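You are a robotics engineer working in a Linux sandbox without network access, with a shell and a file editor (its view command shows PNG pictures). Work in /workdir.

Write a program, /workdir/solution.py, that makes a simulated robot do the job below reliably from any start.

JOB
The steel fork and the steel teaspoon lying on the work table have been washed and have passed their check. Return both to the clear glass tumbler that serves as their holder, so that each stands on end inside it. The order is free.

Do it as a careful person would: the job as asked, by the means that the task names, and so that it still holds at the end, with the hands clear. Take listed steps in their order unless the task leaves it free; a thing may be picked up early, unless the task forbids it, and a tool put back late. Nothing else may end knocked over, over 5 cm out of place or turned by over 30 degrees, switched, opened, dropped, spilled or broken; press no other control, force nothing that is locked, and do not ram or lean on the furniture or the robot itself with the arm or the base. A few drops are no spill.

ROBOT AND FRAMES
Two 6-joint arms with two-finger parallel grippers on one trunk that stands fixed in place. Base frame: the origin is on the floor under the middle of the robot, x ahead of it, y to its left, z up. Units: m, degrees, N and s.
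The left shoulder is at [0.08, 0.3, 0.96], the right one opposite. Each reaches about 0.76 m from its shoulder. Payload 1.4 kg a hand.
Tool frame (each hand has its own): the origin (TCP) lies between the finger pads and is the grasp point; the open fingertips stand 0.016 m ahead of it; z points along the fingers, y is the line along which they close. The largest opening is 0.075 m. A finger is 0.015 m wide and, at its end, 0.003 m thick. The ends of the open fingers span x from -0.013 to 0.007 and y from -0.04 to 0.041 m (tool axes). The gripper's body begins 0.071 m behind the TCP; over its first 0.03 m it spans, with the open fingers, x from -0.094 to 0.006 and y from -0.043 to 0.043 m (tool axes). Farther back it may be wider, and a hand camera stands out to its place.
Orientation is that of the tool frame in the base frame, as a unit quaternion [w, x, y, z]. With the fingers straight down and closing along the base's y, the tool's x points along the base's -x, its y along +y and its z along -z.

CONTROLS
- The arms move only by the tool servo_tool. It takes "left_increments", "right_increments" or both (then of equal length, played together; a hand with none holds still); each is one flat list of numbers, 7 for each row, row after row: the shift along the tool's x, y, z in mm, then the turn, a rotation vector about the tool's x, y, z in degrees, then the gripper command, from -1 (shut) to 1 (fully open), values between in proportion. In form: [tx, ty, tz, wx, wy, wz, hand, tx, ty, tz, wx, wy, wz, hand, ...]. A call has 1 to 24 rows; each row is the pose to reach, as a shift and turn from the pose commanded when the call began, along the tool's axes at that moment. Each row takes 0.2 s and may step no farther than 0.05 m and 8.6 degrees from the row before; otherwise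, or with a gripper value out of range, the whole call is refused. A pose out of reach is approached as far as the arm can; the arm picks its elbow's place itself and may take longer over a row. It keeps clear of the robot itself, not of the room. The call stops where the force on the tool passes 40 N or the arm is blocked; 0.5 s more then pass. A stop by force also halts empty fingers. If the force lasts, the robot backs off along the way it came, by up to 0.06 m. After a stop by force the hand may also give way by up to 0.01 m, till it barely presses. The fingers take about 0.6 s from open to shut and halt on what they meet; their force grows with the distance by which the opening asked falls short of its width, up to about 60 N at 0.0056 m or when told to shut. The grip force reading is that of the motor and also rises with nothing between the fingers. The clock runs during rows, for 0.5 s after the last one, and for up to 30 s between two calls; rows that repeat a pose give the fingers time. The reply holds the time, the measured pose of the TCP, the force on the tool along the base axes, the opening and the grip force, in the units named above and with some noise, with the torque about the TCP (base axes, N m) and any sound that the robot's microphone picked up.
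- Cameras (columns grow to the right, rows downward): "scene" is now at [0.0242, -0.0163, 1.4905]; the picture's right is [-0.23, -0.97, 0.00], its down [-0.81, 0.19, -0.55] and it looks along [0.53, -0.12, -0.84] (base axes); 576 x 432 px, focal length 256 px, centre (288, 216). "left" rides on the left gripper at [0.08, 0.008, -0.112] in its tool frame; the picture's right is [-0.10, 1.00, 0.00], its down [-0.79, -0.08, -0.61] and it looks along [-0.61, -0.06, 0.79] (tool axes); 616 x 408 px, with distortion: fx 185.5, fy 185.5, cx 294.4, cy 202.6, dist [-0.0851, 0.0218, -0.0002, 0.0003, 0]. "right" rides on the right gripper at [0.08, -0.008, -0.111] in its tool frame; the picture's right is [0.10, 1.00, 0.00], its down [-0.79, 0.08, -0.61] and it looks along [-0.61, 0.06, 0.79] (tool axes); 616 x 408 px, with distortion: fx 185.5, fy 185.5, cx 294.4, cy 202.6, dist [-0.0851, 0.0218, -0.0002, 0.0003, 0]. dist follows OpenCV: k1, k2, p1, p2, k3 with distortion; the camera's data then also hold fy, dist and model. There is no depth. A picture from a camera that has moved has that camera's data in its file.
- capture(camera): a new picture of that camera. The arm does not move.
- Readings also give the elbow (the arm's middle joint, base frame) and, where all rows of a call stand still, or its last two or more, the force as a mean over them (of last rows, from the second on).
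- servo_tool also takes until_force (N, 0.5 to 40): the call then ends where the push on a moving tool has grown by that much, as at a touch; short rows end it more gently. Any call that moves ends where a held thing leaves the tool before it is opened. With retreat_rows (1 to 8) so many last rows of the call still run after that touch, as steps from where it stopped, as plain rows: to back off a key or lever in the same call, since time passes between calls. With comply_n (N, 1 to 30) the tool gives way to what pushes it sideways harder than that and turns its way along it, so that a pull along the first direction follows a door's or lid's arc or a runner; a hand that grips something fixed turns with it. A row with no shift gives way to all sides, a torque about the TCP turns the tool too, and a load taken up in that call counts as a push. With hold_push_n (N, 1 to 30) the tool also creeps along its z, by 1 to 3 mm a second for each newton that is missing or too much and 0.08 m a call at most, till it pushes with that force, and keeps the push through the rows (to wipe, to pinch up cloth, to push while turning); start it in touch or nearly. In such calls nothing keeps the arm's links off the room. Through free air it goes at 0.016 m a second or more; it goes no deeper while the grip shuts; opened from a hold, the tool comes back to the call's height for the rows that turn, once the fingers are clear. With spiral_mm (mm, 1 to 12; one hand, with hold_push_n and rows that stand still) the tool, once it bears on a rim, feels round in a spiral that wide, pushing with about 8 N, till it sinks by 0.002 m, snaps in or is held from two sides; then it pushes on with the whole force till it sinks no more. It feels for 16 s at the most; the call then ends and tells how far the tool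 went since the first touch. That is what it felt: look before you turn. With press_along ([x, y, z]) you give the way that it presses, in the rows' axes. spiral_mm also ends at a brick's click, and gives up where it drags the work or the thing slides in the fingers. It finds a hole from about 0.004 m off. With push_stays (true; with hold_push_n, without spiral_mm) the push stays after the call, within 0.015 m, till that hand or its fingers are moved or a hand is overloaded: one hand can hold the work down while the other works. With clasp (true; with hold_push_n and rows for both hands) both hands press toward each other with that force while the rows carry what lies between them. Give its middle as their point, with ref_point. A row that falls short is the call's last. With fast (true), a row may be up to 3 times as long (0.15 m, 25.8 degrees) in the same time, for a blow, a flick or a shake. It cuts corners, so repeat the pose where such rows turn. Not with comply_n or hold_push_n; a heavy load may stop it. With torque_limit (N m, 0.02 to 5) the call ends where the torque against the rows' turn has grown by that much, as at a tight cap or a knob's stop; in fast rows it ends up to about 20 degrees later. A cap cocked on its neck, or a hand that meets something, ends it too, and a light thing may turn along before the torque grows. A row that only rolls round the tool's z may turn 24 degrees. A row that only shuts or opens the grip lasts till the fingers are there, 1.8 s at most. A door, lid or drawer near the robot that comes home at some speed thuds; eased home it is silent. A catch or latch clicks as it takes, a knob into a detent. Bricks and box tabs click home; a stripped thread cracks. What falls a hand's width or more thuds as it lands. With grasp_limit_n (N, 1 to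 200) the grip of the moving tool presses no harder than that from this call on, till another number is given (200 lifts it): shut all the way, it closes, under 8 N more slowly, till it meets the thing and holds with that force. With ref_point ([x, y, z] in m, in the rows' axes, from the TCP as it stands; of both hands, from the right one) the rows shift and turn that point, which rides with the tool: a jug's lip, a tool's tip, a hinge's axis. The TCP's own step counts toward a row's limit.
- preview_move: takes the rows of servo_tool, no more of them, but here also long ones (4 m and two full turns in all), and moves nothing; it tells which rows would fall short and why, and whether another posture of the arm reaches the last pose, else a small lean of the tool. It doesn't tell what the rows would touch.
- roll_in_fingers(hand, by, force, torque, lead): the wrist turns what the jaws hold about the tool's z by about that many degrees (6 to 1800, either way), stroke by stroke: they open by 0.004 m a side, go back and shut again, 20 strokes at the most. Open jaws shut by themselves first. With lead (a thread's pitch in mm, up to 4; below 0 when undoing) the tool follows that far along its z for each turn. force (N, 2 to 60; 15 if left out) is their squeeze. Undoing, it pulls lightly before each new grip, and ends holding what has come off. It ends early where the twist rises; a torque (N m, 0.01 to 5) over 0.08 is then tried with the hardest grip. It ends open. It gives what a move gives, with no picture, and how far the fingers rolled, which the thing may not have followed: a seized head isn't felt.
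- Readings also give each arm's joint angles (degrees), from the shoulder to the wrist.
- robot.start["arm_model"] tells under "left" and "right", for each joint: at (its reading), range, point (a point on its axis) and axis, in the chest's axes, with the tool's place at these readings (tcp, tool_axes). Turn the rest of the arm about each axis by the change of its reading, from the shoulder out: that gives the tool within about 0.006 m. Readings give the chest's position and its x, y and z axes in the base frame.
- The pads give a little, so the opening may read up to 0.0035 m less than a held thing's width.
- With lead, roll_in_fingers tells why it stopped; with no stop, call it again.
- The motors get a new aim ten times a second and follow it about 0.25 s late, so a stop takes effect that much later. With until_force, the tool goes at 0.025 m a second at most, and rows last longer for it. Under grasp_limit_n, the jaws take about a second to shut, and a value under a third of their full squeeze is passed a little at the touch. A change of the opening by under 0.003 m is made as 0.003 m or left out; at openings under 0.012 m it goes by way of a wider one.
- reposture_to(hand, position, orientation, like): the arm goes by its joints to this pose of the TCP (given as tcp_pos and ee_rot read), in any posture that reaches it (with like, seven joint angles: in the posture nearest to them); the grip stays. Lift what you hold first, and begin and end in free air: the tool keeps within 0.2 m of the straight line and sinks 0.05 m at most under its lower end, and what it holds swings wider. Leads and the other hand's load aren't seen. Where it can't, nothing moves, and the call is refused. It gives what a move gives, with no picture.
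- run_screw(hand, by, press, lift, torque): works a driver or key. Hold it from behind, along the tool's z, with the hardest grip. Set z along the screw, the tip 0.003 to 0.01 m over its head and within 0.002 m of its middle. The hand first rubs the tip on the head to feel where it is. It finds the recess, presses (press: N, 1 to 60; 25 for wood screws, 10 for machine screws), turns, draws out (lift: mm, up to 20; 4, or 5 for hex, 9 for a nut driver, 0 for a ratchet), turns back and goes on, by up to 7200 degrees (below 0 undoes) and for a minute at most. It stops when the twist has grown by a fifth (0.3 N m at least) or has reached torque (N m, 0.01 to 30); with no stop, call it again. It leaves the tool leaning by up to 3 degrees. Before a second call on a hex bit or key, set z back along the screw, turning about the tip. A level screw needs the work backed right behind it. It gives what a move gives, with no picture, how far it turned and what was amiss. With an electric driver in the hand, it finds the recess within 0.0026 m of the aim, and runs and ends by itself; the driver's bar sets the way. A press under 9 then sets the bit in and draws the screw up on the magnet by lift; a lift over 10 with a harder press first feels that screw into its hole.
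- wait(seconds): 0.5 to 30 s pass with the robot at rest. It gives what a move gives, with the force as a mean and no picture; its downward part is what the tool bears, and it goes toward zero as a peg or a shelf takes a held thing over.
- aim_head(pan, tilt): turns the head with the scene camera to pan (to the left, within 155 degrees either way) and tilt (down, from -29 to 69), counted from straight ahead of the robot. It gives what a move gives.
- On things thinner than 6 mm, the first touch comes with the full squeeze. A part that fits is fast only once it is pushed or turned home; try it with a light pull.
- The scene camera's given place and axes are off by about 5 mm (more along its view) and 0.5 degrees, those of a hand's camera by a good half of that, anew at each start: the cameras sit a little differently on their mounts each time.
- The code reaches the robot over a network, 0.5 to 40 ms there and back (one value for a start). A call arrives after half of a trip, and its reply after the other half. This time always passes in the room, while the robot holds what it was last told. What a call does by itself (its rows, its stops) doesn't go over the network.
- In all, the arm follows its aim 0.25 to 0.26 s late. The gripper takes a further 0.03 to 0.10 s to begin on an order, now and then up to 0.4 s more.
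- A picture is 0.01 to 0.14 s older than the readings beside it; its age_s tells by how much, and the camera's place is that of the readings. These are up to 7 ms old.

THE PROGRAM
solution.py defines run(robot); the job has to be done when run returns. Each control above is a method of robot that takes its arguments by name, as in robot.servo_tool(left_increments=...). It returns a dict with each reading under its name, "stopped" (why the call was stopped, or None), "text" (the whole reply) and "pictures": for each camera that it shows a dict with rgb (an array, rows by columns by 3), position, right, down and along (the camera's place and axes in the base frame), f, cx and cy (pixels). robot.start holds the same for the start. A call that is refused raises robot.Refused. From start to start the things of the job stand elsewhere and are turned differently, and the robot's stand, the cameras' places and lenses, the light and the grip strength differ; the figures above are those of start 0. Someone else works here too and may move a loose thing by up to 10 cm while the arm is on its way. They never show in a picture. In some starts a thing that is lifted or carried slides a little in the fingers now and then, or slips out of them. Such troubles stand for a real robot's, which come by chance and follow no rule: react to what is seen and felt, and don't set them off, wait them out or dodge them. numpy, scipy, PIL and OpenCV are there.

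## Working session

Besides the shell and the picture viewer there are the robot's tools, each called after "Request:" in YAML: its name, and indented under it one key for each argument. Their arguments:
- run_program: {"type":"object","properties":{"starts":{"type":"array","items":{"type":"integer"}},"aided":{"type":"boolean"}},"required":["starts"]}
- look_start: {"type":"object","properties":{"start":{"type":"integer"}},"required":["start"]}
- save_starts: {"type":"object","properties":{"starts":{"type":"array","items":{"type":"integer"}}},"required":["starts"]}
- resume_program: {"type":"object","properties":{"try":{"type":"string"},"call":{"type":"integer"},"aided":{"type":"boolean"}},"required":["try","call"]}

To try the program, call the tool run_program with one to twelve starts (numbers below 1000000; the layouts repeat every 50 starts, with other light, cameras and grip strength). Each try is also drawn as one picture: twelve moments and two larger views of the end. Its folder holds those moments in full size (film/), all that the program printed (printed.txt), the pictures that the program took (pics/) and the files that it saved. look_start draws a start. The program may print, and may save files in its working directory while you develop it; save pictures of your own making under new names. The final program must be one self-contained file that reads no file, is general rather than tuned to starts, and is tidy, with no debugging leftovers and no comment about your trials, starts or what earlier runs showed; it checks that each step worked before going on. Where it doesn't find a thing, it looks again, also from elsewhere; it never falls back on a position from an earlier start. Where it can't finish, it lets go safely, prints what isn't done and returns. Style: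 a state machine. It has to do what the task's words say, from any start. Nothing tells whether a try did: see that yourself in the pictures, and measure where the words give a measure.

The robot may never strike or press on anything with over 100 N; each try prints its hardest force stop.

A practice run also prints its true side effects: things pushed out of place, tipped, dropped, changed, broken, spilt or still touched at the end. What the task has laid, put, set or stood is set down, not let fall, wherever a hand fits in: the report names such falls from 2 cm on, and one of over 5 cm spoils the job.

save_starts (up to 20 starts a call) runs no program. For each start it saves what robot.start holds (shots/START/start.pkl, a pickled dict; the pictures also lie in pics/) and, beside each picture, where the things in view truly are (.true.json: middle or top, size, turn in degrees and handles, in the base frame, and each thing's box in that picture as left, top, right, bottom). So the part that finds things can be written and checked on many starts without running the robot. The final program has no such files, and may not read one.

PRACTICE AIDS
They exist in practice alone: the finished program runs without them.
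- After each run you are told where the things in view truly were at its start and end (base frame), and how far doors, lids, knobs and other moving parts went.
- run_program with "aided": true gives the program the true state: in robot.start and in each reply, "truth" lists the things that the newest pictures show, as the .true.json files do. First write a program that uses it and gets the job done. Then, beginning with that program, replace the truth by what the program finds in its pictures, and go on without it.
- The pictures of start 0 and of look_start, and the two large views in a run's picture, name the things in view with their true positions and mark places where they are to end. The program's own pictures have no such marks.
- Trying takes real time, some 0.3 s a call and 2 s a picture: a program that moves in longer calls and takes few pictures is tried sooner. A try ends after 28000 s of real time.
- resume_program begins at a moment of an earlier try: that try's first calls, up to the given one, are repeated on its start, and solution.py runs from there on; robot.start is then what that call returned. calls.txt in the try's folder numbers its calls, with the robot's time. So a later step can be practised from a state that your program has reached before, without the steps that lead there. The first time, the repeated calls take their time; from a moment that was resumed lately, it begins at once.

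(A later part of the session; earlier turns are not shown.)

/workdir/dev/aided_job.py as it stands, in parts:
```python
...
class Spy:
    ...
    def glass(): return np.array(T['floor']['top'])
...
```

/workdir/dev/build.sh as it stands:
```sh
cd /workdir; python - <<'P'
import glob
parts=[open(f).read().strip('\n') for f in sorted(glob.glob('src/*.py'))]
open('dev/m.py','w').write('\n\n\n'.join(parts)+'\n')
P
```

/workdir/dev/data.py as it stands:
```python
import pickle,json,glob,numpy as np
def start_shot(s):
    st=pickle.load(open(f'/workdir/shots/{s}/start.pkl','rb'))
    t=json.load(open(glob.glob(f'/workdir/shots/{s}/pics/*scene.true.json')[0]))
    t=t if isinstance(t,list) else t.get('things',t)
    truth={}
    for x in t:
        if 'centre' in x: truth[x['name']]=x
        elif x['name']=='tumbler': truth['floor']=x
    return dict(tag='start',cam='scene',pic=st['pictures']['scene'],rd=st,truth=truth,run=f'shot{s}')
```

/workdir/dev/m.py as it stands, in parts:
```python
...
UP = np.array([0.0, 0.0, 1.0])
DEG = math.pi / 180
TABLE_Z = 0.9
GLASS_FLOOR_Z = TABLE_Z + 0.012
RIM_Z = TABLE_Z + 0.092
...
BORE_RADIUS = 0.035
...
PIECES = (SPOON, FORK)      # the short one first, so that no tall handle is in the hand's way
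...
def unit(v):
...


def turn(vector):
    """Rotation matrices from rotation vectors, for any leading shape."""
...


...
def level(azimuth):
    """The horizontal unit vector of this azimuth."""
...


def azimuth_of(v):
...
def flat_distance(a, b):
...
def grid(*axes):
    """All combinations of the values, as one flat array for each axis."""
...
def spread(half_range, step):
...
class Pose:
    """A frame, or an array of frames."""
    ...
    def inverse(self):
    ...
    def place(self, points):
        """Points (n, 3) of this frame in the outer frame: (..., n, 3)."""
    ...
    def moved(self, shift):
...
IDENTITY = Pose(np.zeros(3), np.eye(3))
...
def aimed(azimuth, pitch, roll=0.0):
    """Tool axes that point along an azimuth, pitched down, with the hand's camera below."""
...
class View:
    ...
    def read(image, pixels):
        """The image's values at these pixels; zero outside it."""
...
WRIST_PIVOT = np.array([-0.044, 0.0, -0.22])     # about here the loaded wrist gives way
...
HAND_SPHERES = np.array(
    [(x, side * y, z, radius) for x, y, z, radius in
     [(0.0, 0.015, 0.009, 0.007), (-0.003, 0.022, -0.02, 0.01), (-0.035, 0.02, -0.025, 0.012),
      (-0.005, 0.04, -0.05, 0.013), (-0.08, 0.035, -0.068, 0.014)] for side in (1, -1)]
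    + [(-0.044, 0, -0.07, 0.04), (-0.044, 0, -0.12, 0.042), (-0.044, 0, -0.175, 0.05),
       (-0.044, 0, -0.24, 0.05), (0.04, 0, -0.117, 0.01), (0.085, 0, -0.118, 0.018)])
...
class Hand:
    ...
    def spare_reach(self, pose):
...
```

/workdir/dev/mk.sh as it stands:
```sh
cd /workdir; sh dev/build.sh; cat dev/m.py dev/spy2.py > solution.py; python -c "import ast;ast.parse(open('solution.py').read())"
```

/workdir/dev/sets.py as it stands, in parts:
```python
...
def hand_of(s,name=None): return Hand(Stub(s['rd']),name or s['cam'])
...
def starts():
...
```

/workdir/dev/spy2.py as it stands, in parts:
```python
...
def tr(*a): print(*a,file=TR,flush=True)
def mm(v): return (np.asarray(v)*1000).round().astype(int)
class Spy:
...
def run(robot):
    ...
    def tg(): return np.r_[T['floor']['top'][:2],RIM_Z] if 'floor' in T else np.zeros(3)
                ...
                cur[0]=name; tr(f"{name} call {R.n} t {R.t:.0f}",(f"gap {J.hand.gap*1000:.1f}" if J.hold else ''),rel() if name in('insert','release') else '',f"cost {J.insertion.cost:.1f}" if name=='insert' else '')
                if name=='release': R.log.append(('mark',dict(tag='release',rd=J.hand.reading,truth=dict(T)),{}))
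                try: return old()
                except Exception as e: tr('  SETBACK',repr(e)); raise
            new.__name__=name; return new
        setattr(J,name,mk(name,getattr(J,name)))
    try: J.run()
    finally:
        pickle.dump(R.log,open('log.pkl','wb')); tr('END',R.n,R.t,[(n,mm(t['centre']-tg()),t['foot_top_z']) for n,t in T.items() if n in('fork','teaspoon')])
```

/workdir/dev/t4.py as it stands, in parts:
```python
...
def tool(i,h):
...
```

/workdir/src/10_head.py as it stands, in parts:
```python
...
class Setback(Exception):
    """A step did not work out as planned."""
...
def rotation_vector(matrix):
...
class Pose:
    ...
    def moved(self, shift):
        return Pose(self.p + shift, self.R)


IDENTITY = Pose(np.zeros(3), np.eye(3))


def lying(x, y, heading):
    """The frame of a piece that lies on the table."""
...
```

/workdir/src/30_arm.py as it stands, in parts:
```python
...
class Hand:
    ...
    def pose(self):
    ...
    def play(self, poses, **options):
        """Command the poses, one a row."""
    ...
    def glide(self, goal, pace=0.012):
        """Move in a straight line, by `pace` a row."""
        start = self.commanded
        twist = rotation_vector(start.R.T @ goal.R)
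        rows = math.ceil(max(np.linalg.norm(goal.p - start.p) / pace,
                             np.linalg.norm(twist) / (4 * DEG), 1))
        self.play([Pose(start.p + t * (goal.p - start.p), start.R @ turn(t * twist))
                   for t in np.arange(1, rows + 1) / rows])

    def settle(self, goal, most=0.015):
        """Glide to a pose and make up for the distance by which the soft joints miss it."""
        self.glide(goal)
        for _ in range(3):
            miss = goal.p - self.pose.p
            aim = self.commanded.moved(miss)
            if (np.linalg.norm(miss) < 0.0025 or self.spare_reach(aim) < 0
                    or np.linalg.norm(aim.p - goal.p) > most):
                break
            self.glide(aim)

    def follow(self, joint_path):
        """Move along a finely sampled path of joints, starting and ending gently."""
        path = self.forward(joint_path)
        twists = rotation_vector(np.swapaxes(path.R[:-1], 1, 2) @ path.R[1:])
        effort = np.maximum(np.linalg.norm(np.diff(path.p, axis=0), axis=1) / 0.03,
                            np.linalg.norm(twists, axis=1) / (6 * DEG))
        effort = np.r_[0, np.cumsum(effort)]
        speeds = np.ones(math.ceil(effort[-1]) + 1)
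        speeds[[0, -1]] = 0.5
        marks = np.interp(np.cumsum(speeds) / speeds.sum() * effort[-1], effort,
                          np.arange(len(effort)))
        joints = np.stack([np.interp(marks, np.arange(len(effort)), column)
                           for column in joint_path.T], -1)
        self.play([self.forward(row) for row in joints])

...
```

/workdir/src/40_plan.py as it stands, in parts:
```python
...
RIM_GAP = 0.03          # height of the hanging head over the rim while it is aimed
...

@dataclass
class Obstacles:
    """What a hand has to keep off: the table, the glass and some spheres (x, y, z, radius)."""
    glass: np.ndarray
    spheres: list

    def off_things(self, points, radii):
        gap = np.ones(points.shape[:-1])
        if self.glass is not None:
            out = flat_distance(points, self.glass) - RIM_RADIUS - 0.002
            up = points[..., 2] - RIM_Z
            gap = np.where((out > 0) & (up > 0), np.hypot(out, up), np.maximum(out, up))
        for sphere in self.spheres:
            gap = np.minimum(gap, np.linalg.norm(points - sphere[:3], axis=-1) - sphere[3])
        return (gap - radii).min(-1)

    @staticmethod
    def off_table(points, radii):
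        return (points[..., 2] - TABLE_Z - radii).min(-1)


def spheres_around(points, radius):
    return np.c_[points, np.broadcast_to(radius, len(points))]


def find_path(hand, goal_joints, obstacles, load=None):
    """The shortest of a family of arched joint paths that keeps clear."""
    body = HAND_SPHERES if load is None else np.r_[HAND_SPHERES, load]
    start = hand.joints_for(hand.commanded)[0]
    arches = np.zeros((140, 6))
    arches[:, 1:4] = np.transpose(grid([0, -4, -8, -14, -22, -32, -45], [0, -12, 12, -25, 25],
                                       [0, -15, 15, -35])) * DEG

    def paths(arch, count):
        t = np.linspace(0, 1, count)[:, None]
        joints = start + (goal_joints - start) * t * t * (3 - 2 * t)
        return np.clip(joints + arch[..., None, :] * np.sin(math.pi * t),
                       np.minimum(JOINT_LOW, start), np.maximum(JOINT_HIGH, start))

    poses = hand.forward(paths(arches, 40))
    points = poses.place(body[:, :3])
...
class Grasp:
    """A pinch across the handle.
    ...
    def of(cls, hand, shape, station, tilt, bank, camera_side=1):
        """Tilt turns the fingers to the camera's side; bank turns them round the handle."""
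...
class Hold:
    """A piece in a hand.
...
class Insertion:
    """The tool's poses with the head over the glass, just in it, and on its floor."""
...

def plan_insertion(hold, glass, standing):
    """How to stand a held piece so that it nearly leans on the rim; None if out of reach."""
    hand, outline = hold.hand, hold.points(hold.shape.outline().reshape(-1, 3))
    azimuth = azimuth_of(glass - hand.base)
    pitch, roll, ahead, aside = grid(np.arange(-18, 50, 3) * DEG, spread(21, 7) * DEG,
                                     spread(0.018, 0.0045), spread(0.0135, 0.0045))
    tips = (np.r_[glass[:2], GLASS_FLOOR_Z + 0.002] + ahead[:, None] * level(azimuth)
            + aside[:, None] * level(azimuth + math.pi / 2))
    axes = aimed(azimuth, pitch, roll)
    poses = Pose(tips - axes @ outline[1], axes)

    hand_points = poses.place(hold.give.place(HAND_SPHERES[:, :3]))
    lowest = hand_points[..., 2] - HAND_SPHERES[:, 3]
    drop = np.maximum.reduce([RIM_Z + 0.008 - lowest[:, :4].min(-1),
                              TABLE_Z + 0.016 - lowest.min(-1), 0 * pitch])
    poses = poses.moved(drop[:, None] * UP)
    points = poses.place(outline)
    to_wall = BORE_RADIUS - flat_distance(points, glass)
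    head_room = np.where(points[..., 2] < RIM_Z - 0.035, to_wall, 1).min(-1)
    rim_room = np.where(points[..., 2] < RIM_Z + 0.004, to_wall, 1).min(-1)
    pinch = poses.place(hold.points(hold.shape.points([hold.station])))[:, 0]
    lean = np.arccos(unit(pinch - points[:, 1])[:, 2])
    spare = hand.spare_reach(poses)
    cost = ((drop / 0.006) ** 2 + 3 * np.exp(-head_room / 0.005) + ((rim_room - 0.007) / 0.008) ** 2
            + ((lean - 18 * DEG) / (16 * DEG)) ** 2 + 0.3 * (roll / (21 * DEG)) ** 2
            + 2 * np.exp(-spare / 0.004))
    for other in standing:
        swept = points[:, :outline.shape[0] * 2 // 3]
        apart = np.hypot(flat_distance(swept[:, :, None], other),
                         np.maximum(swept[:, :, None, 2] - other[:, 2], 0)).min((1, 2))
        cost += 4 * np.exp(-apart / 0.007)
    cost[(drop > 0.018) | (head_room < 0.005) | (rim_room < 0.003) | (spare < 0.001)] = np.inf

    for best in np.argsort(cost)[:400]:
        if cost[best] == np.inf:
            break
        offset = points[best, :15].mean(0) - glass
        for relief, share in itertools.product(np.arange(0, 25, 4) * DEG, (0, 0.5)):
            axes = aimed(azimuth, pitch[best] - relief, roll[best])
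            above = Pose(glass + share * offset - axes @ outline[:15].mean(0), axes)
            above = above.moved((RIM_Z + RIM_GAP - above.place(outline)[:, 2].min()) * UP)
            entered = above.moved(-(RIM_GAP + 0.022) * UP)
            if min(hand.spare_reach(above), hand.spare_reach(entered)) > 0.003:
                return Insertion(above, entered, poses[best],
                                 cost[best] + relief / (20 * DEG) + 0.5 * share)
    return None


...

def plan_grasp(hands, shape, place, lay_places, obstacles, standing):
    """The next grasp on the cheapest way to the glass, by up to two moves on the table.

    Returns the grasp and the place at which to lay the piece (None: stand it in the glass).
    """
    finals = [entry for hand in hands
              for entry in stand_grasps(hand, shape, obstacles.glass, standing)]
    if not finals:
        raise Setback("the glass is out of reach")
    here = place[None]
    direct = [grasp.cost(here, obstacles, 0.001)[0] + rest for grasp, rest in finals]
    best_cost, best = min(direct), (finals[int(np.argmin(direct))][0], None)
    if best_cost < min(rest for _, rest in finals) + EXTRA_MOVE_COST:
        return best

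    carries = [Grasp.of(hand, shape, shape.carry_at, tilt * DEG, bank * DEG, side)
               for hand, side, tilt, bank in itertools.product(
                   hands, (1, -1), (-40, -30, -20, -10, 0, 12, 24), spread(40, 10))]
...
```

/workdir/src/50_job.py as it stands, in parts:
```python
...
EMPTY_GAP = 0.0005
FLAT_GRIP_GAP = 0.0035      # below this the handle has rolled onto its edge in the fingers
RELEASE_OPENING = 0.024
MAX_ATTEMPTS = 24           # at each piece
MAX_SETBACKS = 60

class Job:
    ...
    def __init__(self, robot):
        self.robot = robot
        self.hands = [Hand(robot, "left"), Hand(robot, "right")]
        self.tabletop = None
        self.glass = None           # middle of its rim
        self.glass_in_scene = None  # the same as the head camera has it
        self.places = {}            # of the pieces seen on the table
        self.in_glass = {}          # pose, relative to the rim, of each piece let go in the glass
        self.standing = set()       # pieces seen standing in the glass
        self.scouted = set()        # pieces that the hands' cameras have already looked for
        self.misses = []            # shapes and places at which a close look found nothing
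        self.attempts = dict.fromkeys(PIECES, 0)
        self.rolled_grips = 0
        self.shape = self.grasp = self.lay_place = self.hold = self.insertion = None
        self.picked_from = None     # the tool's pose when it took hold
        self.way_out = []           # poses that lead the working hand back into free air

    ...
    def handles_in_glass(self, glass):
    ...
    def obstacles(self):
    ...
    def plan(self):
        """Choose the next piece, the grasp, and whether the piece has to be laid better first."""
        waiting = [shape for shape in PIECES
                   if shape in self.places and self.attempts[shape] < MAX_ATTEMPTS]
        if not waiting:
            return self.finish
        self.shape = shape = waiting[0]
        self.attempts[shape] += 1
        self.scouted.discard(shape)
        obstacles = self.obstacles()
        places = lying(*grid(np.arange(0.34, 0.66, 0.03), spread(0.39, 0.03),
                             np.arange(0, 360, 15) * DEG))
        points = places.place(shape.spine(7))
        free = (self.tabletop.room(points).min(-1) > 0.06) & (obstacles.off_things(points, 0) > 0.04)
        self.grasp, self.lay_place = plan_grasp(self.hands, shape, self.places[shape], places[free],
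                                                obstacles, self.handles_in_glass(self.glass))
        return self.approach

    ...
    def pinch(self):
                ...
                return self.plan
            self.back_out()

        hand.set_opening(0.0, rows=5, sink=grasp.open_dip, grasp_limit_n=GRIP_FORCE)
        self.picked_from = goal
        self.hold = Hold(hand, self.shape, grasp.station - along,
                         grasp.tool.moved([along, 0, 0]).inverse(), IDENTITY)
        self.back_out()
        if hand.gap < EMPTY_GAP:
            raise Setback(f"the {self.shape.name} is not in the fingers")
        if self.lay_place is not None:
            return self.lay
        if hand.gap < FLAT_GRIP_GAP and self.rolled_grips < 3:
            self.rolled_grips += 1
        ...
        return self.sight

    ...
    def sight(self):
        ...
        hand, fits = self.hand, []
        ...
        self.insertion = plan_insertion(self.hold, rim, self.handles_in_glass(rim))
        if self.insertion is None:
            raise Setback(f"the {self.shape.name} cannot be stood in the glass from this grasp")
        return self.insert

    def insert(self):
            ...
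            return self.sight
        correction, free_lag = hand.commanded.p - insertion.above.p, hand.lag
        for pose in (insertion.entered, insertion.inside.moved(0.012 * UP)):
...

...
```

```bash
cd /workdir && python - <<'E'
s=open('src/40_plan.py').read()
i=s.index('def plan_insertion'); j=s.index('def plan_grasp')
s=s[:i]+'''def plan_insertion(hold, glass, standing):
    """How to stand a held piece in the glass; None if that is out of reach.

    It is to lean away from the hand, face up, which is the steepest way for it to come to rest.
    """
    hand, outline = hold.hand, hold.points(hold.shape.outline().reshape(-1, 3))
    tip, head, balance = outline[1], outline[:15], hold.points(hold.shape.points([hold.shape.carry_at]))[0]
    azimuth = azimuth_of(glass - hand.base)
    pitch, ahead, aside = grid(np.arange(-18, 52, 2) * DEG, spread(0.021, 0.003), spread(0.012, 0.004))
    feet = (np.r_[glass[:2], GLASS_FLOOR_Z + 0.001] + ahead[:, None] * level(azimuth)
            + aside[:, None] * level(azimuth + math.pi / 2))
    axes = aimed(azimuth, pitch)
    poses = Pose(feet - axes @ tip, axes)

    lowest = poses.place(hold.give.place(HAND_SPHERES[:, :3]))[..., 2] - HAND_SPHERES[:, 3]
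    drop = np.maximum.reduce([RIM_Z + 0.006 - lowest[:, :4].min(-1),
                              TABLE_Z + 0.014 - lowest.min(-1), 0 * pitch])
    poses = poses.moved(drop[:, None] * UP)
    points = poses.place(outline)
    to_wall = BORE_RADIUS - flat_distance(points, glass)
    head_room = np.where(points[..., 2] < RIM_Z - 0.035, to_wall, 1).min(-1)
    rim_room = np.where(points[..., 2] < RIM_Z + 0.004, to_wall, 1).min(-1)
    lean = np.arcsin(axes @ unit(balance - tip) @ level(azimuth))
    spare = hand.spare_reach(poses)
    cost = ((drop / 0.006) ** 2 + 3 * np.exp(-head_room / 0.005) + ((rim_room - 0.007) / 0.016) ** 2
            + ((lean - 19 * DEG) / (9 * DEG)) ** 2 + 2 * np.exp(-spare / 0.004)
            + (aside / 0.02) ** 2)
    for other in standing:
        swept = points[:, :len(outline) // 2, None]
        apart = np.hypot(flat_distance(swept, other), np.maximum(swept[..., 2] - other[:, 2], 0))
        cost += 1.5 * np.exp(-apart.min((1, 2)) / 0.007)
    cost[(drop > 0.018) | (head_room < 0.005) | (rim_room < 0.003) | (spare < 0.001)] = np.inf

    for best in np.argsort(cost)[:400]:
        if cost[best] == np.inf:
            break
        offset = poses[best].place(head).mean(0) - glass
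        for relief, share in itertools.product(np.arange(0, 25, 4) * DEG, (0, 0.5)):
            axes = aimed(azimuth, pitch[best] - relief)
            above = Pose(glass + share * offset - axes @ head.mean(0), axes)
            above = above.moved((RIM_Z + RIM_GAP - above.place(outline)[:, 2].min()) * UP)
            entered = above.moved(-(RIM_GAP + 0.022) * UP)
            if min(hand.spare_reach(above), hand.spare_reach(entered)) > 0.003:
                return Insertion(above, entered, poses[best],
                                 cost[best] + relief / (20 * DEG) + 0.5 * share)
    return None


def stand_grasps(hand, shape, glass, standing):
    """Grasps from which this hand can stand the piece in the glass, with that step's cost."""
    for tilt in np.arange(-26, 27, 6.5) * DEG:
        grasps = [Grasp.of(hand, shape, shape.stand_at, tilt, bank * DEG) for bank in (0, -8, 8)]
        hold = Hold(hand, shape, shape.stand_at, grasps[0].tool.inverse(), IDENTITY)
        insertion = plan_insertion(hold, glass, standing)
        if insertion:
            yield from ((grasp, insertion.cost + 0.5 * (grasp is not grasps[0])) for grasp in grasps)


'''+s[j:]
open('src/40_plan.py','w').write(s)
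E
sh dev/build.sh; cd dev; cat > t22.py <<'E'
from sets import *
import time
def desc(hold,g,ins):
    if ins is None: return '  --  '
    sh=hold.shape; P=ins.inside; t,b=P.place(hold.points(sh.points([0,sh.carry_at]))); a=unit((g-hold.hand.base)*[1,1,0])
    return f"{np.arcsin(unit(b-t)@a)/DEG:.0f}/{(t-g)@a*1000:.0f}/{(t[2]-GLASS_FLOOR_Z)*1000:.0f}"
S=sorted(starts(),key=lambda s:s['truth']['floor']['top'][0])
for s in S[::4]+S[-8:]:
    hands=[hand_of(s,'left'),hand_of(s,'right')]; g=np.r_[s['truth']['floor']['top'][:2],RIM_Z]
    for h in hands:
        out=f"{s['id']:6} {g[:2]} {h.name[0]} {flat_distance(g,h.base):.3f}"
        for sh in PIECES:
            t0=time.time(); G=list(stand_grasps(h,sh,g,[]))
            if not G: out+=' -'; continue
            gr,c=min(G,key=lambda x:x[1]+x[0].awkwardness); out+=f" | tilt {np.arcsin(gr.tool.R[0,2])/DEG:3.0f} c {c:.1f}:"
            for dr,pe in((0,0),(0.012,-4),(0.012,7),(0.022,2)):
                R=turn([0,pe*DEG,0]); hold=Hold(h,sh,sh.stand_at,gr.tool.inverse(),Pose(WRIST_PIVOT-R@WRIST_PIVOT,R)); gg=g+dr*unit((g-h.base)*[1,1,0])
                out+=' '+desc(hold,gg,plan_insertion(hold,gg,[]))
        print(out,flush=True)
E
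python t22.py
```

```text
shot2  [ 0.543 -0.05 ] l 0.596 | tilt   6 c 0.2: 17/3/3 17/3/3 18/0/3 17/3/3 | tilt   0 c 0.4: 18/-9/1 18/-9/1 19/-9/1 18/-9/1
shot2  [ 0.543 -0.05 ] r 0.544 | tilt   6 c 0.2: 17/3/3 17/3/3 18/0/3 17/3/3 | tilt   0 c 0.4: 18/-9/1 18/-9/1 19/-9/1 18/-9/1
shot11 [ 0.572 -0.036] l 0.612 | tilt   6 c 0.2: 17/3/3 17/3/3 18/0/3 17/3/3 | tilt   0 c 0.4: 18/-9/1 18/-9/1 19/-9/1 18/-9/1
shot11 [ 0.572 -0.036] r 0.576 | tilt   6 c 0.2: 17/3/3 17/3/3 18/0/3 17/3/3 | tilt   0 c 0.4: 18/-9/1 18/-9/1 19/-9/1 18/-9/1
shot23 [ 0.6   -0.061] l 0.650 | tilt   0 c 0.3: 17/0/3 17/0/3 16/3/3 17/0/3 | tilt   0 c 0.4: 18/-9/1 18/-9/1 19/-9/1 18/-9/1
shot23 [ 0.6   -0.061] r 0.591 | tilt   6 c 0.2: 17/3/3 17/3/3 18/0/3 17/3/3 | tilt   0 c 0.4: 18/-9/1 18/-9/1 19/-9/1 18/-9/1
shot39 [0.616 0.095] l 0.593 | tilt   6 c 0.2: 17/3/3 17/3/3 18/0/3 17/3/3 | tilt   0 c 0.4: 18/-9/1 18/-9/1 19/-9/1 18/-9/1
shot39 [0.616 0.095] r 0.682 | tilt  -6 c 0.3: 18/0/4 18/0/4 17/3/3 18/0/4 | tilt  -6 c 0.4: 19/-9/1 19/-9/1 20/-9/1 19/-9/1
shot3  [ 0.675 -0.137] l 0.754 | tilt  -6 c 1.7: 14/-21/2 12/-21/4 13/-21/2 10/-21/8 | tilt -13 c 1.2: 15/-21/1 13/-21/1 12/-21/1 9/-21/1
shot3  [ 0.675 -0.137] r 0.636 | tilt   6 c 0.2: 17/3/3 17/3/3 18/0/3 17/3/3 | tilt   0 c 0.4: 18/-9/1 18/-9/1 19/-9/1 18/-9/1
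shot32 [0.695 0.055] l 0.681 | tilt  -6 c 0.3: 18/0/4 18/0/4 17/3/3 18/0/4 | tilt  -6 c 0.4: 19/-9/1 19/-9/1 20/-9/1 19/-9/1
shot32 [0.695 0.055] r 0.727 | tilt  -6 c 1.0: 14/3/2 16/-21/3 17/-21/3 14/-21/2 | tilt  -6 c 0.8: 17/-21/1 15/-21/1 16/-21/1 13/-21/1
shot9  [0.702 0.081] l 0.678 | tilt  -6 c 0.3: 18/0/4 18/0/4 17/3/3 18/0/4 | tilt  -6 c 0.4: 19/-9/1 19/-9/1 20/-9/1 19/-9/1
shot9  [0.702 0.081] r 0.747 | tilt  -6 c 1.6: 16/-21/3 14/-21/2 13/-21/2 12/-21/4 | tilt -20 c 0.8: 18/-21/2 18/-21/2 17/-21/3 16/-21/4
shot47 [0.719 0.055] l 0.703 | tilt  -6 c 0.5: 18/0/4 16/3/3 17/0/3 16/0/3 | tilt -13 c 0.4: 19/-9/1 19/-9/1 18/-9/1 19/-18/1
shot47 [0.719 0.055] r 0.749 | tilt  -6 c 1.4: 14/-21/2 12/-21/4 13/-21/2 12/-21/4 | tilt -20 c 0.8: 18/-21/2 18/-21/2 17/-21/3 14/-21/7
shot24 [ 0.735 -0.014] l 0.744 | tilt  -6 c 1.3: 16/-21/3 14/-21/2 13/-21/2 12/-21/4 | tilt -20 c 0.8: 18/-18/2 18/-21/2 17/-21/3 16/-21/4
shot24 [ 0.735 -0.014] r 0.733 | tilt  -6 c 1.2: 16/-21/3 16/-21/3 15/-21/2 14/-21/2 | tilt -20 c 0.6: 20/-18/1 18/-18/2 19/-21/1 18/-21/2
shot44 [ 0.743 -0.021] l 0.755 | tilt  -6 c 1.8: 14/-21/2 12/-21/4 13/-21/2 10/-21/8 | tilt -13 c 1.2: 15/-21/1 11/-21/1 12/-21/1 9/-21/1
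shot44 [ 0.743 -0.021] r 0.738 | tilt  -6 c 1.3: 16/-21/3 14/-21/2 15/-21/2 14/-21/2 | tilt -13 c 0.8: 17/-18/1 15/-21/1 16/-21/1 13/-21/1
shot17 [ 0.753 -0.033] l 0.769 | tilt  -6 c 3.1: 12/-21/4 8/-21/12 7/-21/14   --   | tilt -13 c 1.8: 11/-21/1 9/-21/1 8/-21/3 5/-21/7
shot17 [ 0.753 -0.033] r 0.743 | tilt  -6 c 1.3: 16/-21/3 14/-21/2 13/-21/2 12/-21/4 | tilt -13 c 0.8: 17/-21/1 15/-21/1 14/-21/1 13/-21/1
shot15 [ 0.761 -0.084] l 0.799 | tilt  13 c 11.9: -8/-18/2   --   -13/-15/15   --   | tilt  -6 c 6.0: 1/-21/3 -3/-21/10   --     --  
shot15 [ 0.761 -0.084] r 0.734 | tilt  -6 c 1.2: 16/-21/3 16/-21/3 15/-21/2 14/-21/2 | tilt -20 c 0.6: 20/-18/1 18/-18/2 19/-21/1 18/-21/2
shot36 [ 0.783 -0.016] l 0.789 | tilt   6 c 7.5: -1/-21/2 -5/-21/11 -4/-21/9   --   | tilt  -6 c 4.5: 5/-21/1 1/-21/3   --   -3/-21/10
shot36 [ 0.783 -0.016] r 0.777 | tilt   0 c 4.3: 5/-21/2 1/-21/11 2/-21/9   --   | tilt -13 c 2.4: 9/-21/1 7/-21/4   --     --  
shot48 [ 0.755 -0.004] l 0.759 | tilt  -6 c 2.0: 14/-21/2 10/-21/8 11/-21/6 8/-21/12 | tilt -20 c 1.3: 18/-21/2 14/-21/7 15/-21/6 10/-21/13
shot48 [ 0.755 -0.004] r 0.755 | tilt  -6 c 1.8: 14/-21/2 12/-21/4 13/-21/2 8/-21/12 | tilt -13 c 1.3: 15/-21/1 11/-21/1 12/-21/1 9/-21/1
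shot41 [0.76  0.021] l 0.754 | tilt  -6 c 1.7: 14/-21/2 12/-21/4 13/-21/2 10/-21/8 | tilt -13 c 1.3: 15/-21/1 13/-21/1 12/-21/1 9/-21/1
shot41 [0.76  0.021] r 0.770 | tilt   0 c 3.7: 7/-21/1 3/-21/7 4/-21/5 1/-21/11 | tilt -13 c 1.9: 11/-21/1 9/-21/1 8/-21/3 5/-21/7
shot15 [ 0.761 -0.084] l 0.799 | tilt  13 c 11.9: -8/-18/2   --   -13/-15/15   --   | tilt  -6 c 6.0: 1/-21/3 -3/-21/10   --     --  
shot15 [ 0.761 -0.084] r 0.734 | tilt  -6 c 1.2: 16/-21/3 16/-21/3 15/-21/2 14/-21/2 | tilt -20 c 0.6: 20/-18/1 18/-18/2 19/-21/1 18/-21/2
shot30 [ 0.764 -0.028] l 0.777 | tilt   0 c 4.3: 5/-21/2 1/-21/11 2/-21/9   --   | tilt -13 c 2.4: 9/-21/1 7/-21/4   --     --  
shot30 [ 0.764 -0.028] r 0.755 | tilt  -6 c 1.8: 14/-21/2 12/-21/4 13/-21/2 10/-21/8 | tilt -13 c 1.2: 15/-21/1 11/-21/1 12/-21/1 9/-21/1
shot18 [ 0.768 -0.087] l 0.807 | tilt   6 c 17.5: -7/-21/16   --     --     --   | tilt   0 c 8.0: -4/-21/1 -8/-21/8   --     --  
shot18 [ 0.768 -0.087] r 0.739 | tilt  -6 c 1.3: 16/-21/3 14/-21/2 15/-21/2 12/-21/4 | tilt -20 c 0.6: 18/-18/2 18/-21/2 19/-21/1 18/-21/2
shot8  [ 0.771 -0.013] l 0.777 | tilt   0 c 4.3: 5/-21/2 1/-21/11 2/-21/9   --   | tilt -13 c 2.4: 9/-21/1 7/-21/4   --     --  
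shot8  [ 0.771 -0.013] r 0.767 | tilt  -6 c 2.8: 12/-21/4 8/-21/12 9/-21/10   --   | tilt -13 c 1.8: 11/-21/1 9/-21/1 8/-21/3 7/-21/4
shot36 [ 0.783 -0.016] l 0.789 | tilt   6 c 7.5: -1/-21/2 -5/-21/11 -4/-21/9   --   | tilt  -6 c 4.5: 5/-21/1 1/-21/3   --   -3/-21/10
shot36 [ 0.783 -0.016] r 0.777 | tilt   0 c 4.3: 5/-21/2 1/-21/11 2/-21/9   --   | tilt -13 c 2.4: 9/-21/1 7/-21/4   --     --  
shot28 [ 0.818 -0.214] l 0.916 - -
shot28 [ 0.818 -0.214] r 0.763 | tilt  -6 c 2.4: 12/-21/4 10/-21/8 9/-21/10 6/-21/16 | tilt -13 c 1.5: 13/-21/1 9/-21/1 10/-21/1 7/-21/4
```

```bash
cd /workdir && python - <<'E'
s=open('src/40_plan.py').read()
i=s.index('@dataclass\nclass Insertion'); j=s.index('def plan_grasp')
s=s[:i]+'''@dataclass
class Insertion:
    """The tool's poses with the head over the glass, just in it, and on its floor."""
    above: Pose
    entered: Pose
    inside: Pose
    cost: float


def plan_insertion(hold, glass, standing):
    """How to stand a held piece in the glass; None if that is out of reach.

    It is to lean away from the hand, face up, which is the steepest way for it to come to rest.
    """
    hand, shape = hold.hand, hold.shape
    outline = hold.points(shape.outline().reshape(-1, 3))
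    tip, head, balance = hold.points(shape.points([0, 0.02, shape.carry_at]))
    azimuth = azimuth_of(glass - hand.base)
    pitch, ahead, aside = grid(np.arange(-24, 52, 2) * DEG, spread(0.021, 0.003), spread(0.012, 0.006))
    spots = glass + ahead[:, None] * level(azimuth) + aside[:, None] * level(azimuth + math.pi / 2)
    axes = aimed(azimuth, pitch)

    inside = Pose(spots - axes @ tip, axes).moved((GLASS_FLOOR_Z + 0.001 - RIM_Z) * UP)
    lowest = inside.place(hold.give.place(HAND_SPHERES[:, :3]))[..., 2] - HAND_SPHERES[:, 3]
    drop = np.maximum.reduce([RIM_Z + 0.006 - lowest[:, :4].min(-1),
                              TABLE_Z + 0.014 - lowest.min(-1), 0 * pitch])
    inside = inside.moved(drop[:, None] * UP)
    points = inside.place(outline)
    to_wall = BORE_RADIUS - flat_distance(points, glass)
    head_room = np.where(points[..., 2] < RIM_Z - 0.035, to_wall, 1).min(-1)
    rim_room = np.where(points[..., 2] < RIM_Z + 0.004, to_wall, 1).min(-1)
    lean = np.arcsin(axes @ unit(balance - tip) @ level(azimuth))
    spare = hand.spare_reach(inside)
    cost = ((drop / 0.006) ** 2 + 3 * np.exp(-head_room / 0.005) + ((rim_room - 0.007) / 0.016) ** 2
            + ((lean - 19 * DEG) / (9 * DEG)) ** 2 + (aside / 0.02) ** 2 + 2 * np.exp(-spare / 0.004))
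    for other in standing:
        swept = points[:, :len(outline) // 2:2, None]
        apart = np.hypot(flat_distance(swept, other), np.maximum(swept[..., 2] - other[:, 2], 0))
        cost += 1.5 * np.exp(-apart.min((1, 2)) / 0.007)
    cost[(drop > 0.018) | (head_room < 0.005) | (rim_room < 0.003) | (spare < 0.001)] = np.inf
    best = np.argmin(cost)

    above = Pose(spots - axes @ head, axes)
    above = above.moved((RIM_Z + RIM_GAP - above.place(tip[None])[..., 2]) * UP)
    entered = above.moved(-(RIM_GAP + 0.022) * UP)
    entry_cost = (((pitch - pitch[best]) / (20 * DEG)) ** 2 + (ahead / 0.012) ** 2
                  + ((aside - aside[best] / 3) / 0.006) ** 2)
    entry_cost[(np.minimum(hand.spare_reach(above), hand.spare_reach(entered)) < 0.003)
               | (ahead < -0.013)] = np.inf
    entry = np.argmin(entry_cost)
    total = cost[best] + entry_cost[entry]
    return Insertion(above[entry], entered[entry], inside[best], total) if total < np.inf else None


def stand_grasps(hand, shape, glass, standing, reserve):
    """Grasps from which this hand can stand the piece in the glass, with that step's cost.

    Grasps that would not do with the glass farther off by `reserve` cost much more.
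    """
    away = level(azimuth_of(glass - hand.base))
    for tilt in np.arange(-20, 27, 6.5) * DEG:
        grasps = [Grasp.of(hand, shape, shape.stand_at, tilt, bank * DEG) for bank in (0, -8, 8)]
        hold = Hold(hand, shape, shape.stand_at, grasps[0].tool.inverse(), IDENTITY)
        for penalty, share in enumerate((1, 0.5, 0, -1)):
            insertion = plan_insertion(hold, glass + share * reserve * away, standing)
            if insertion:
                for grasp, extra in zip(grasps, (0, 0.5, 0.5)):
                    yield grasp, insertion.cost + extra + 20 * penalty
                break


'''+s[j:]
s=s.replace('def plan_grasp(hands, shape, place, lay_places, obstacles, standing):','def plan_grasp(finals, hands, shape, place, lay_places, obstacles):')
s=s.replace('''    Returns the grasp and the place at which to lay the piece (None: stand it in the glass).
    """
    finals = [entry for hand in hands
              for entry in stand_grasps(hand, shape, obstacles.glass, standing)]
    if not finals:
        raise Setback("the glass is out of reach")
''','''    `finals` are the grasps for standing the piece up, with their costs.  Returns the grasp and
    the place at which to lay the piece (None: stand it in the glass).
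    """
''')
open('src/40_plan.py','w').write(s)

s=open('src/30_arm.py').read()
i=s.index('    def settle('); j=s.index('    def follow(')
s=s[:i]+'''    def steer(self, goal, pace=0.012):
        """Glide to a pose, aiming off by as much as the soft joints now miss their aim."""
        miss = np.clip(self.commanded.p - self.pose.p, -0.025, 0.025)
        aims = [goal.moved(miss * share) for share in (1, [0.5, 0.5, 1], [0, 0, 1], 0.5)]
        self.glide(next((aim for aim in aims if self.spare_reach(aim) > 0), goal), pace)

    def settle(self, goal):
        """Bring the reading close to a pose."""
        for _ in range(3):
            self.steer(goal)
            if np.linalg.norm(goal.p - self.pose.p) < 0.003:
                break

'''+s[j:]
s=s.replace('''        start = self.commanded
        twist = rotation_vector(start.R.T @ goal.R)
        rows = math.ceil(max(np.linalg.norm(goal.p - start.p) / pace,
                             np.linalg.norm(twist) / (4 * DEG), 1))
        self.play([Pose(start.p + t * (goal.p - start.p), start.R @ turn(t * twist))
                   for t in np.arange(1, rows + 1) / rows])
''','''        start = self.commanded
        twist = np.linalg.norm(rotation_vector(start.R.T @ goal.R))
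        rows = math.ceil(max(np.linalg.norm(goal.p - start.p) / pace, twist / (4 * DEG), 1))
        self.play([start.toward(goal, row / rows) for row in range(1, rows + 1)])
''')
open('src/30_arm.py','w').write(s)

s=open('src/10_head.py').read()
s=s.replace('''        return Pose(self.p + shift, self.R)
''','''        return Pose(self.p + shift, self.R)

    def toward(self, other, share):
        """The pose at this share of the straight way to another."""
        twist = rotation_vector(self.R.T @ other.R)
        return Pose(self.p + share * (other.p - self.p), self.R @ turn(share * twist))
''')
open('src/10_head.py','w').write(s)

s=open('src/50_job.py').read()
s=s.replace('''        self.grasp, self.lay_place = plan_grasp(self.hands, shape, self.places[shape], places[free],
                                                obstacles, self.handles_in_glass(self.glass))
''','''        finals = [entry for hand in self.hands for entry in stand_grasps(
            hand, shape, self.glass, self.handles_in_glass(self.glass), self.reserve)]
        if not finals:
            raise Setback("the glass is out of reach")
        self.grasp, self.lay_place = plan_grasp(finals, self.hands, shape, self.places[shape],
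                                                places[free], obstacles)
''')
s=s.replace('''        self.rolled_grips = 0
''','''        self.rolled_grips = 0
        self.reserve = 0.006        # of reach, in case the glass is farther off than it seems
''')
s=s.replace('''        if self.insertion is None:
''','''        if self.insertion is None:
            self.reserve += 0.012
''')
i=s.index("        correction, free_lag"); j=s.index("        if hand.gap < EMPTY_GAP:\n            raise Setback(f\"the {self.shape.name} is no longer")
s=s[:i]+'''        for pose in (insertion.above.toward(insertion.entered, 0.4), insertion.entered,
                     *(insertion.entered.toward(insertion.inside, share) for share in (0.4, 0.75, 1))):
            if hand.lag > BLOCKED_LAG:
                raise Setback(f"the {self.shape.name} met something on its way down")
            self.way_out.append(hand.commanded)
            hand.steer(pose, pace=0.008)
'''+s[j:]
s=s.replace("RELEASE_OPENING = 0.024\n","RELEASE_OPENING = 0.024\nBLOCKED_LAG = 0.025         # more than the joints' friction accounts for\n")
open('src/50_job.py','w').write(s)
E
sh dev/build.sh; cd dev; sed -i 's/stand_grasps(h,sh,g,\[\])/stand_grasps(h,sh,g,[],0.006)/; s/for s in S\[::4\]+S\[-8:\]/for s in S[::12]+S[-6:]/; s/^            for dr,pe/            out+=f" {time.time()-t0:.1f}s"\n            for dr,pe/' t22.py; python t22.py
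```

```text
shot2  [ 0.543 -0.05 ] l 0.596 | tilt   6 c 0.2: 0.1s 17/0/3 17/0/3 16/3/3 17/0/3 | tilt  -0 c 0.4: 0.1s 19/-9/1 19/-9/1 20/-9/1 19/-9/1
shot2  [ 0.543 -0.05 ] r 0.544 | tilt   6 c 0.2: 0.1s 17/0/3 17/0/3 16/3/3 17/0/3 | tilt  -0 c 0.4: 0.1s 19/-9/1 19/-9/1 20/-9/1 19/-9/1
shot39 [0.616 0.095] l 0.593 | tilt   6 c 0.2: 0.1s 17/0/3 17/0/3 16/3/3 17/0/3 | tilt  -0 c 0.4: 0.1s 19/-9/1 19/-9/1 20/-9/1 19/-9/1
shot39 [0.616 0.095] r 0.682 | tilt  -7 c 0.3: 0.1s 16/3/3 16/3/3 17/0/4 16/3/3 | tilt  -7 c 0.4: 0.1s 19/-9/1 19/-9/1 18/-9/1 19/-9/1
shot9  [0.702 0.081] l 0.678 | tilt  -7 c 0.3: 0.1s 16/3/3 16/3/3 17/0/4 16/3/3 | tilt  -0 c 0.4: 0.1s 19/-9/1 19/-9/1 18/-6/1 19/-18/1
shot9  [0.702 0.081] r 0.747 | tilt  -7 c 1.2: 0.1s 14/-21/2 14/-21/2 13/-21/2 12/-21/4 | tilt -14 c 0.8: 0.1s 18/-21/1 14/-21/1 15/-21/1 12/-21/1
shot44 [ 0.743 -0.021] l 0.755 | tilt  -7 c 1.8: 0.1s 14/-21/2 12/-21/4 13/-21/2 8/-21/12 | tilt -14 c 1.0: 0.1s 16/-21/1 12/-21/1 13/-21/1 10/-21/1
shot44 [ 0.743 -0.021] r 0.738 | tilt  -7 c 1.0: 0.1s 16/-21/3 14/-21/2 15/-21/3 14/-21/2 | tilt -14 c 0.6: 0.1s 18/-18/1 16/-21/1 17/-21/1 14/-21/1
shot36 [ 0.783 -0.016] l 0.789 | tilt   6 c 9.1: 0.2s -1/-21/2 -5/-21/11 -6/-21/13   --   | tilt  -7 c 5.0: 0.1s 3/-21/1 1/-21/3   --     --  
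shot36 [ 0.783 -0.016] r 0.777 | tilt  -0 c 5.7: 0.1s 6/-21/2 2/-21/11 3/-21/9   --   | tilt -14 c 3.0: 0.1s 10/-21/1 6/-21/8   --     --  
shot15 [ 0.761 -0.084] l 0.799 | tilt  12 c 14.2: 0.2s -9/-18/7 -13/-15/17   --     --   | tilt  -0 c 7.3: 0.1s -1/-21/1 -5/-21/3   --     --  
shot15 [ 0.761 -0.084] r 0.734 | tilt  -7 c 0.9: 0.1s 16/-21/3 14/-21/2 15/-21/3 14/-21/2 | tilt -14 c 0.6: 0.1s 18/-18/1 18/-21/1 17/-21/1 16/-21/1
shot30 [ 0.764 -0.028] l 0.777 | tilt  -0 c 5.7: 0.1s 6/-21/2 2/-21/11 3/-21/9   --   | tilt -14 c 3.0: 0.1s 10/-21/1 6/-21/8   --     --  
shot30 [ 0.764 -0.028] r 0.755 | tilt  -7 c 1.8: 0.1s 14/-21/2 12/-21/4 13/-21/2 8/-21/12 | tilt -14 c 1.0: 0.1s 16/-21/1 12/-21/1 13/-21/1 10/-21/1
shot18 [ 0.768 -0.087] l 0.807 | tilt  12 c 23.1: 0.2s -11/-15/12   --     --     --   | tilt  -0 c 9.4: 0.2s -3/-21/1 -7/-21/7   --     --  
shot18 [ 0.768 -0.087] r 0.739 | tilt  -7 c 1.0: 0.1s 16/-21/3 14/-21/2 15/-21/3 12/-21/4 | tilt -14 c 0.6: 0.1s 18/-21/1 16/-21/1 17/-21/1 14/-21/1
shot8  [ 0.771 -0.013] l 0.777 | tilt  -0 c 5.7: 0.1s 6/-21/2 2/-21/11 3/-21/9   --   | tilt -14 c 3.0: 0.1s 10/-21/1 6/-21/8   --     --  
shot8  [ 0.771 -0.013] r 0.767 | tilt  -0 c 3.5: 0.1s 8/-21/1 6/-21/2 5/-21/5 2/-21/11 | tilt -14 c 1.8: 0.1s 12/-21/1 10/-21/1 9/-21/3 6/-21/8
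shot36 [ 0.783 -0.016] l 0.789 | tilt   6 c 9.1: 0.2s -1/-21/2 -5/-21/11 -6/-21/13   --   | tilt  -7 c 5.0: 0.1s 3/-21/1 1/-21/3   --     --  
shot36 [ 0.783 -0.016] r 0.777 | tilt  -0 c 5.7: 0.1s 6/-21/2 2/-21/11 3/-21/9   --   | tilt -14 c 3.0: 0.1s 10/-21/1 6/-21/8   --     --  
shot28 [ 0.818 -0.214] l 0.916 - -
shot28 [ 0.818 -0.214] r 0.763 | tilt  -7 c 3.2: 0.1s 12/-21/4 10/-21/8 9/-21/10 6/-21/16 | tilt -14 c 1.4: 0.1s 14/-21/1 10/-21/1 11/-21/1 8/-21/4
```

```bash
cd /workdir && python - <<'E'
s=open('src/50_job.py').read()
s=s.replace('''        for pose in (insertion.above.toward(insertion.entered, 0.4), insertion.entered,
                     *(insertion.entered.toward(insertion.inside, share) for share in (0.4, 0.75, 1))):
''','''        for pose in ([insertion.above.toward(insertion.entered, share) for share in (0.4, 1)]
                     + [insertion.entered.toward(insertion.inside, share) for share in (0.4, 0.8, 1, 1)]):
''')
open('src/50_job.py','w').write(s)
s=open('dev/spy2.py').read()
s=s.replace("""tr('END',R.n,R.t,[(n,mm(t['centre']-tg()),t['foot_top_z']) for""","""tr('END',R.n,R.t,[(n,mm(t['centre']-tg()),t['foot_top_z'],t['tilt']) for""")
s=s.replace("""return f"true-model {mm((t['centre']-tg())-(c-J.glass))} z {t['foot_top_z']}\"""","""a=level(azimuth_of(J.glass-J.hand.base)); e=(t['centre']-tg())-(c-J.glass)
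        return f"true-model(ahead,left,up) {mm([e@a,np.cross(a,e)[2],e[2]])} z {t['foot_top_z']} tilt {t['tilt']} lag {J.hand.lag*1000:.0f}\"""")
open('dev/spy2.py','w').write(s)
E
sh dev/mk.sh
```

```text
(no output)
```

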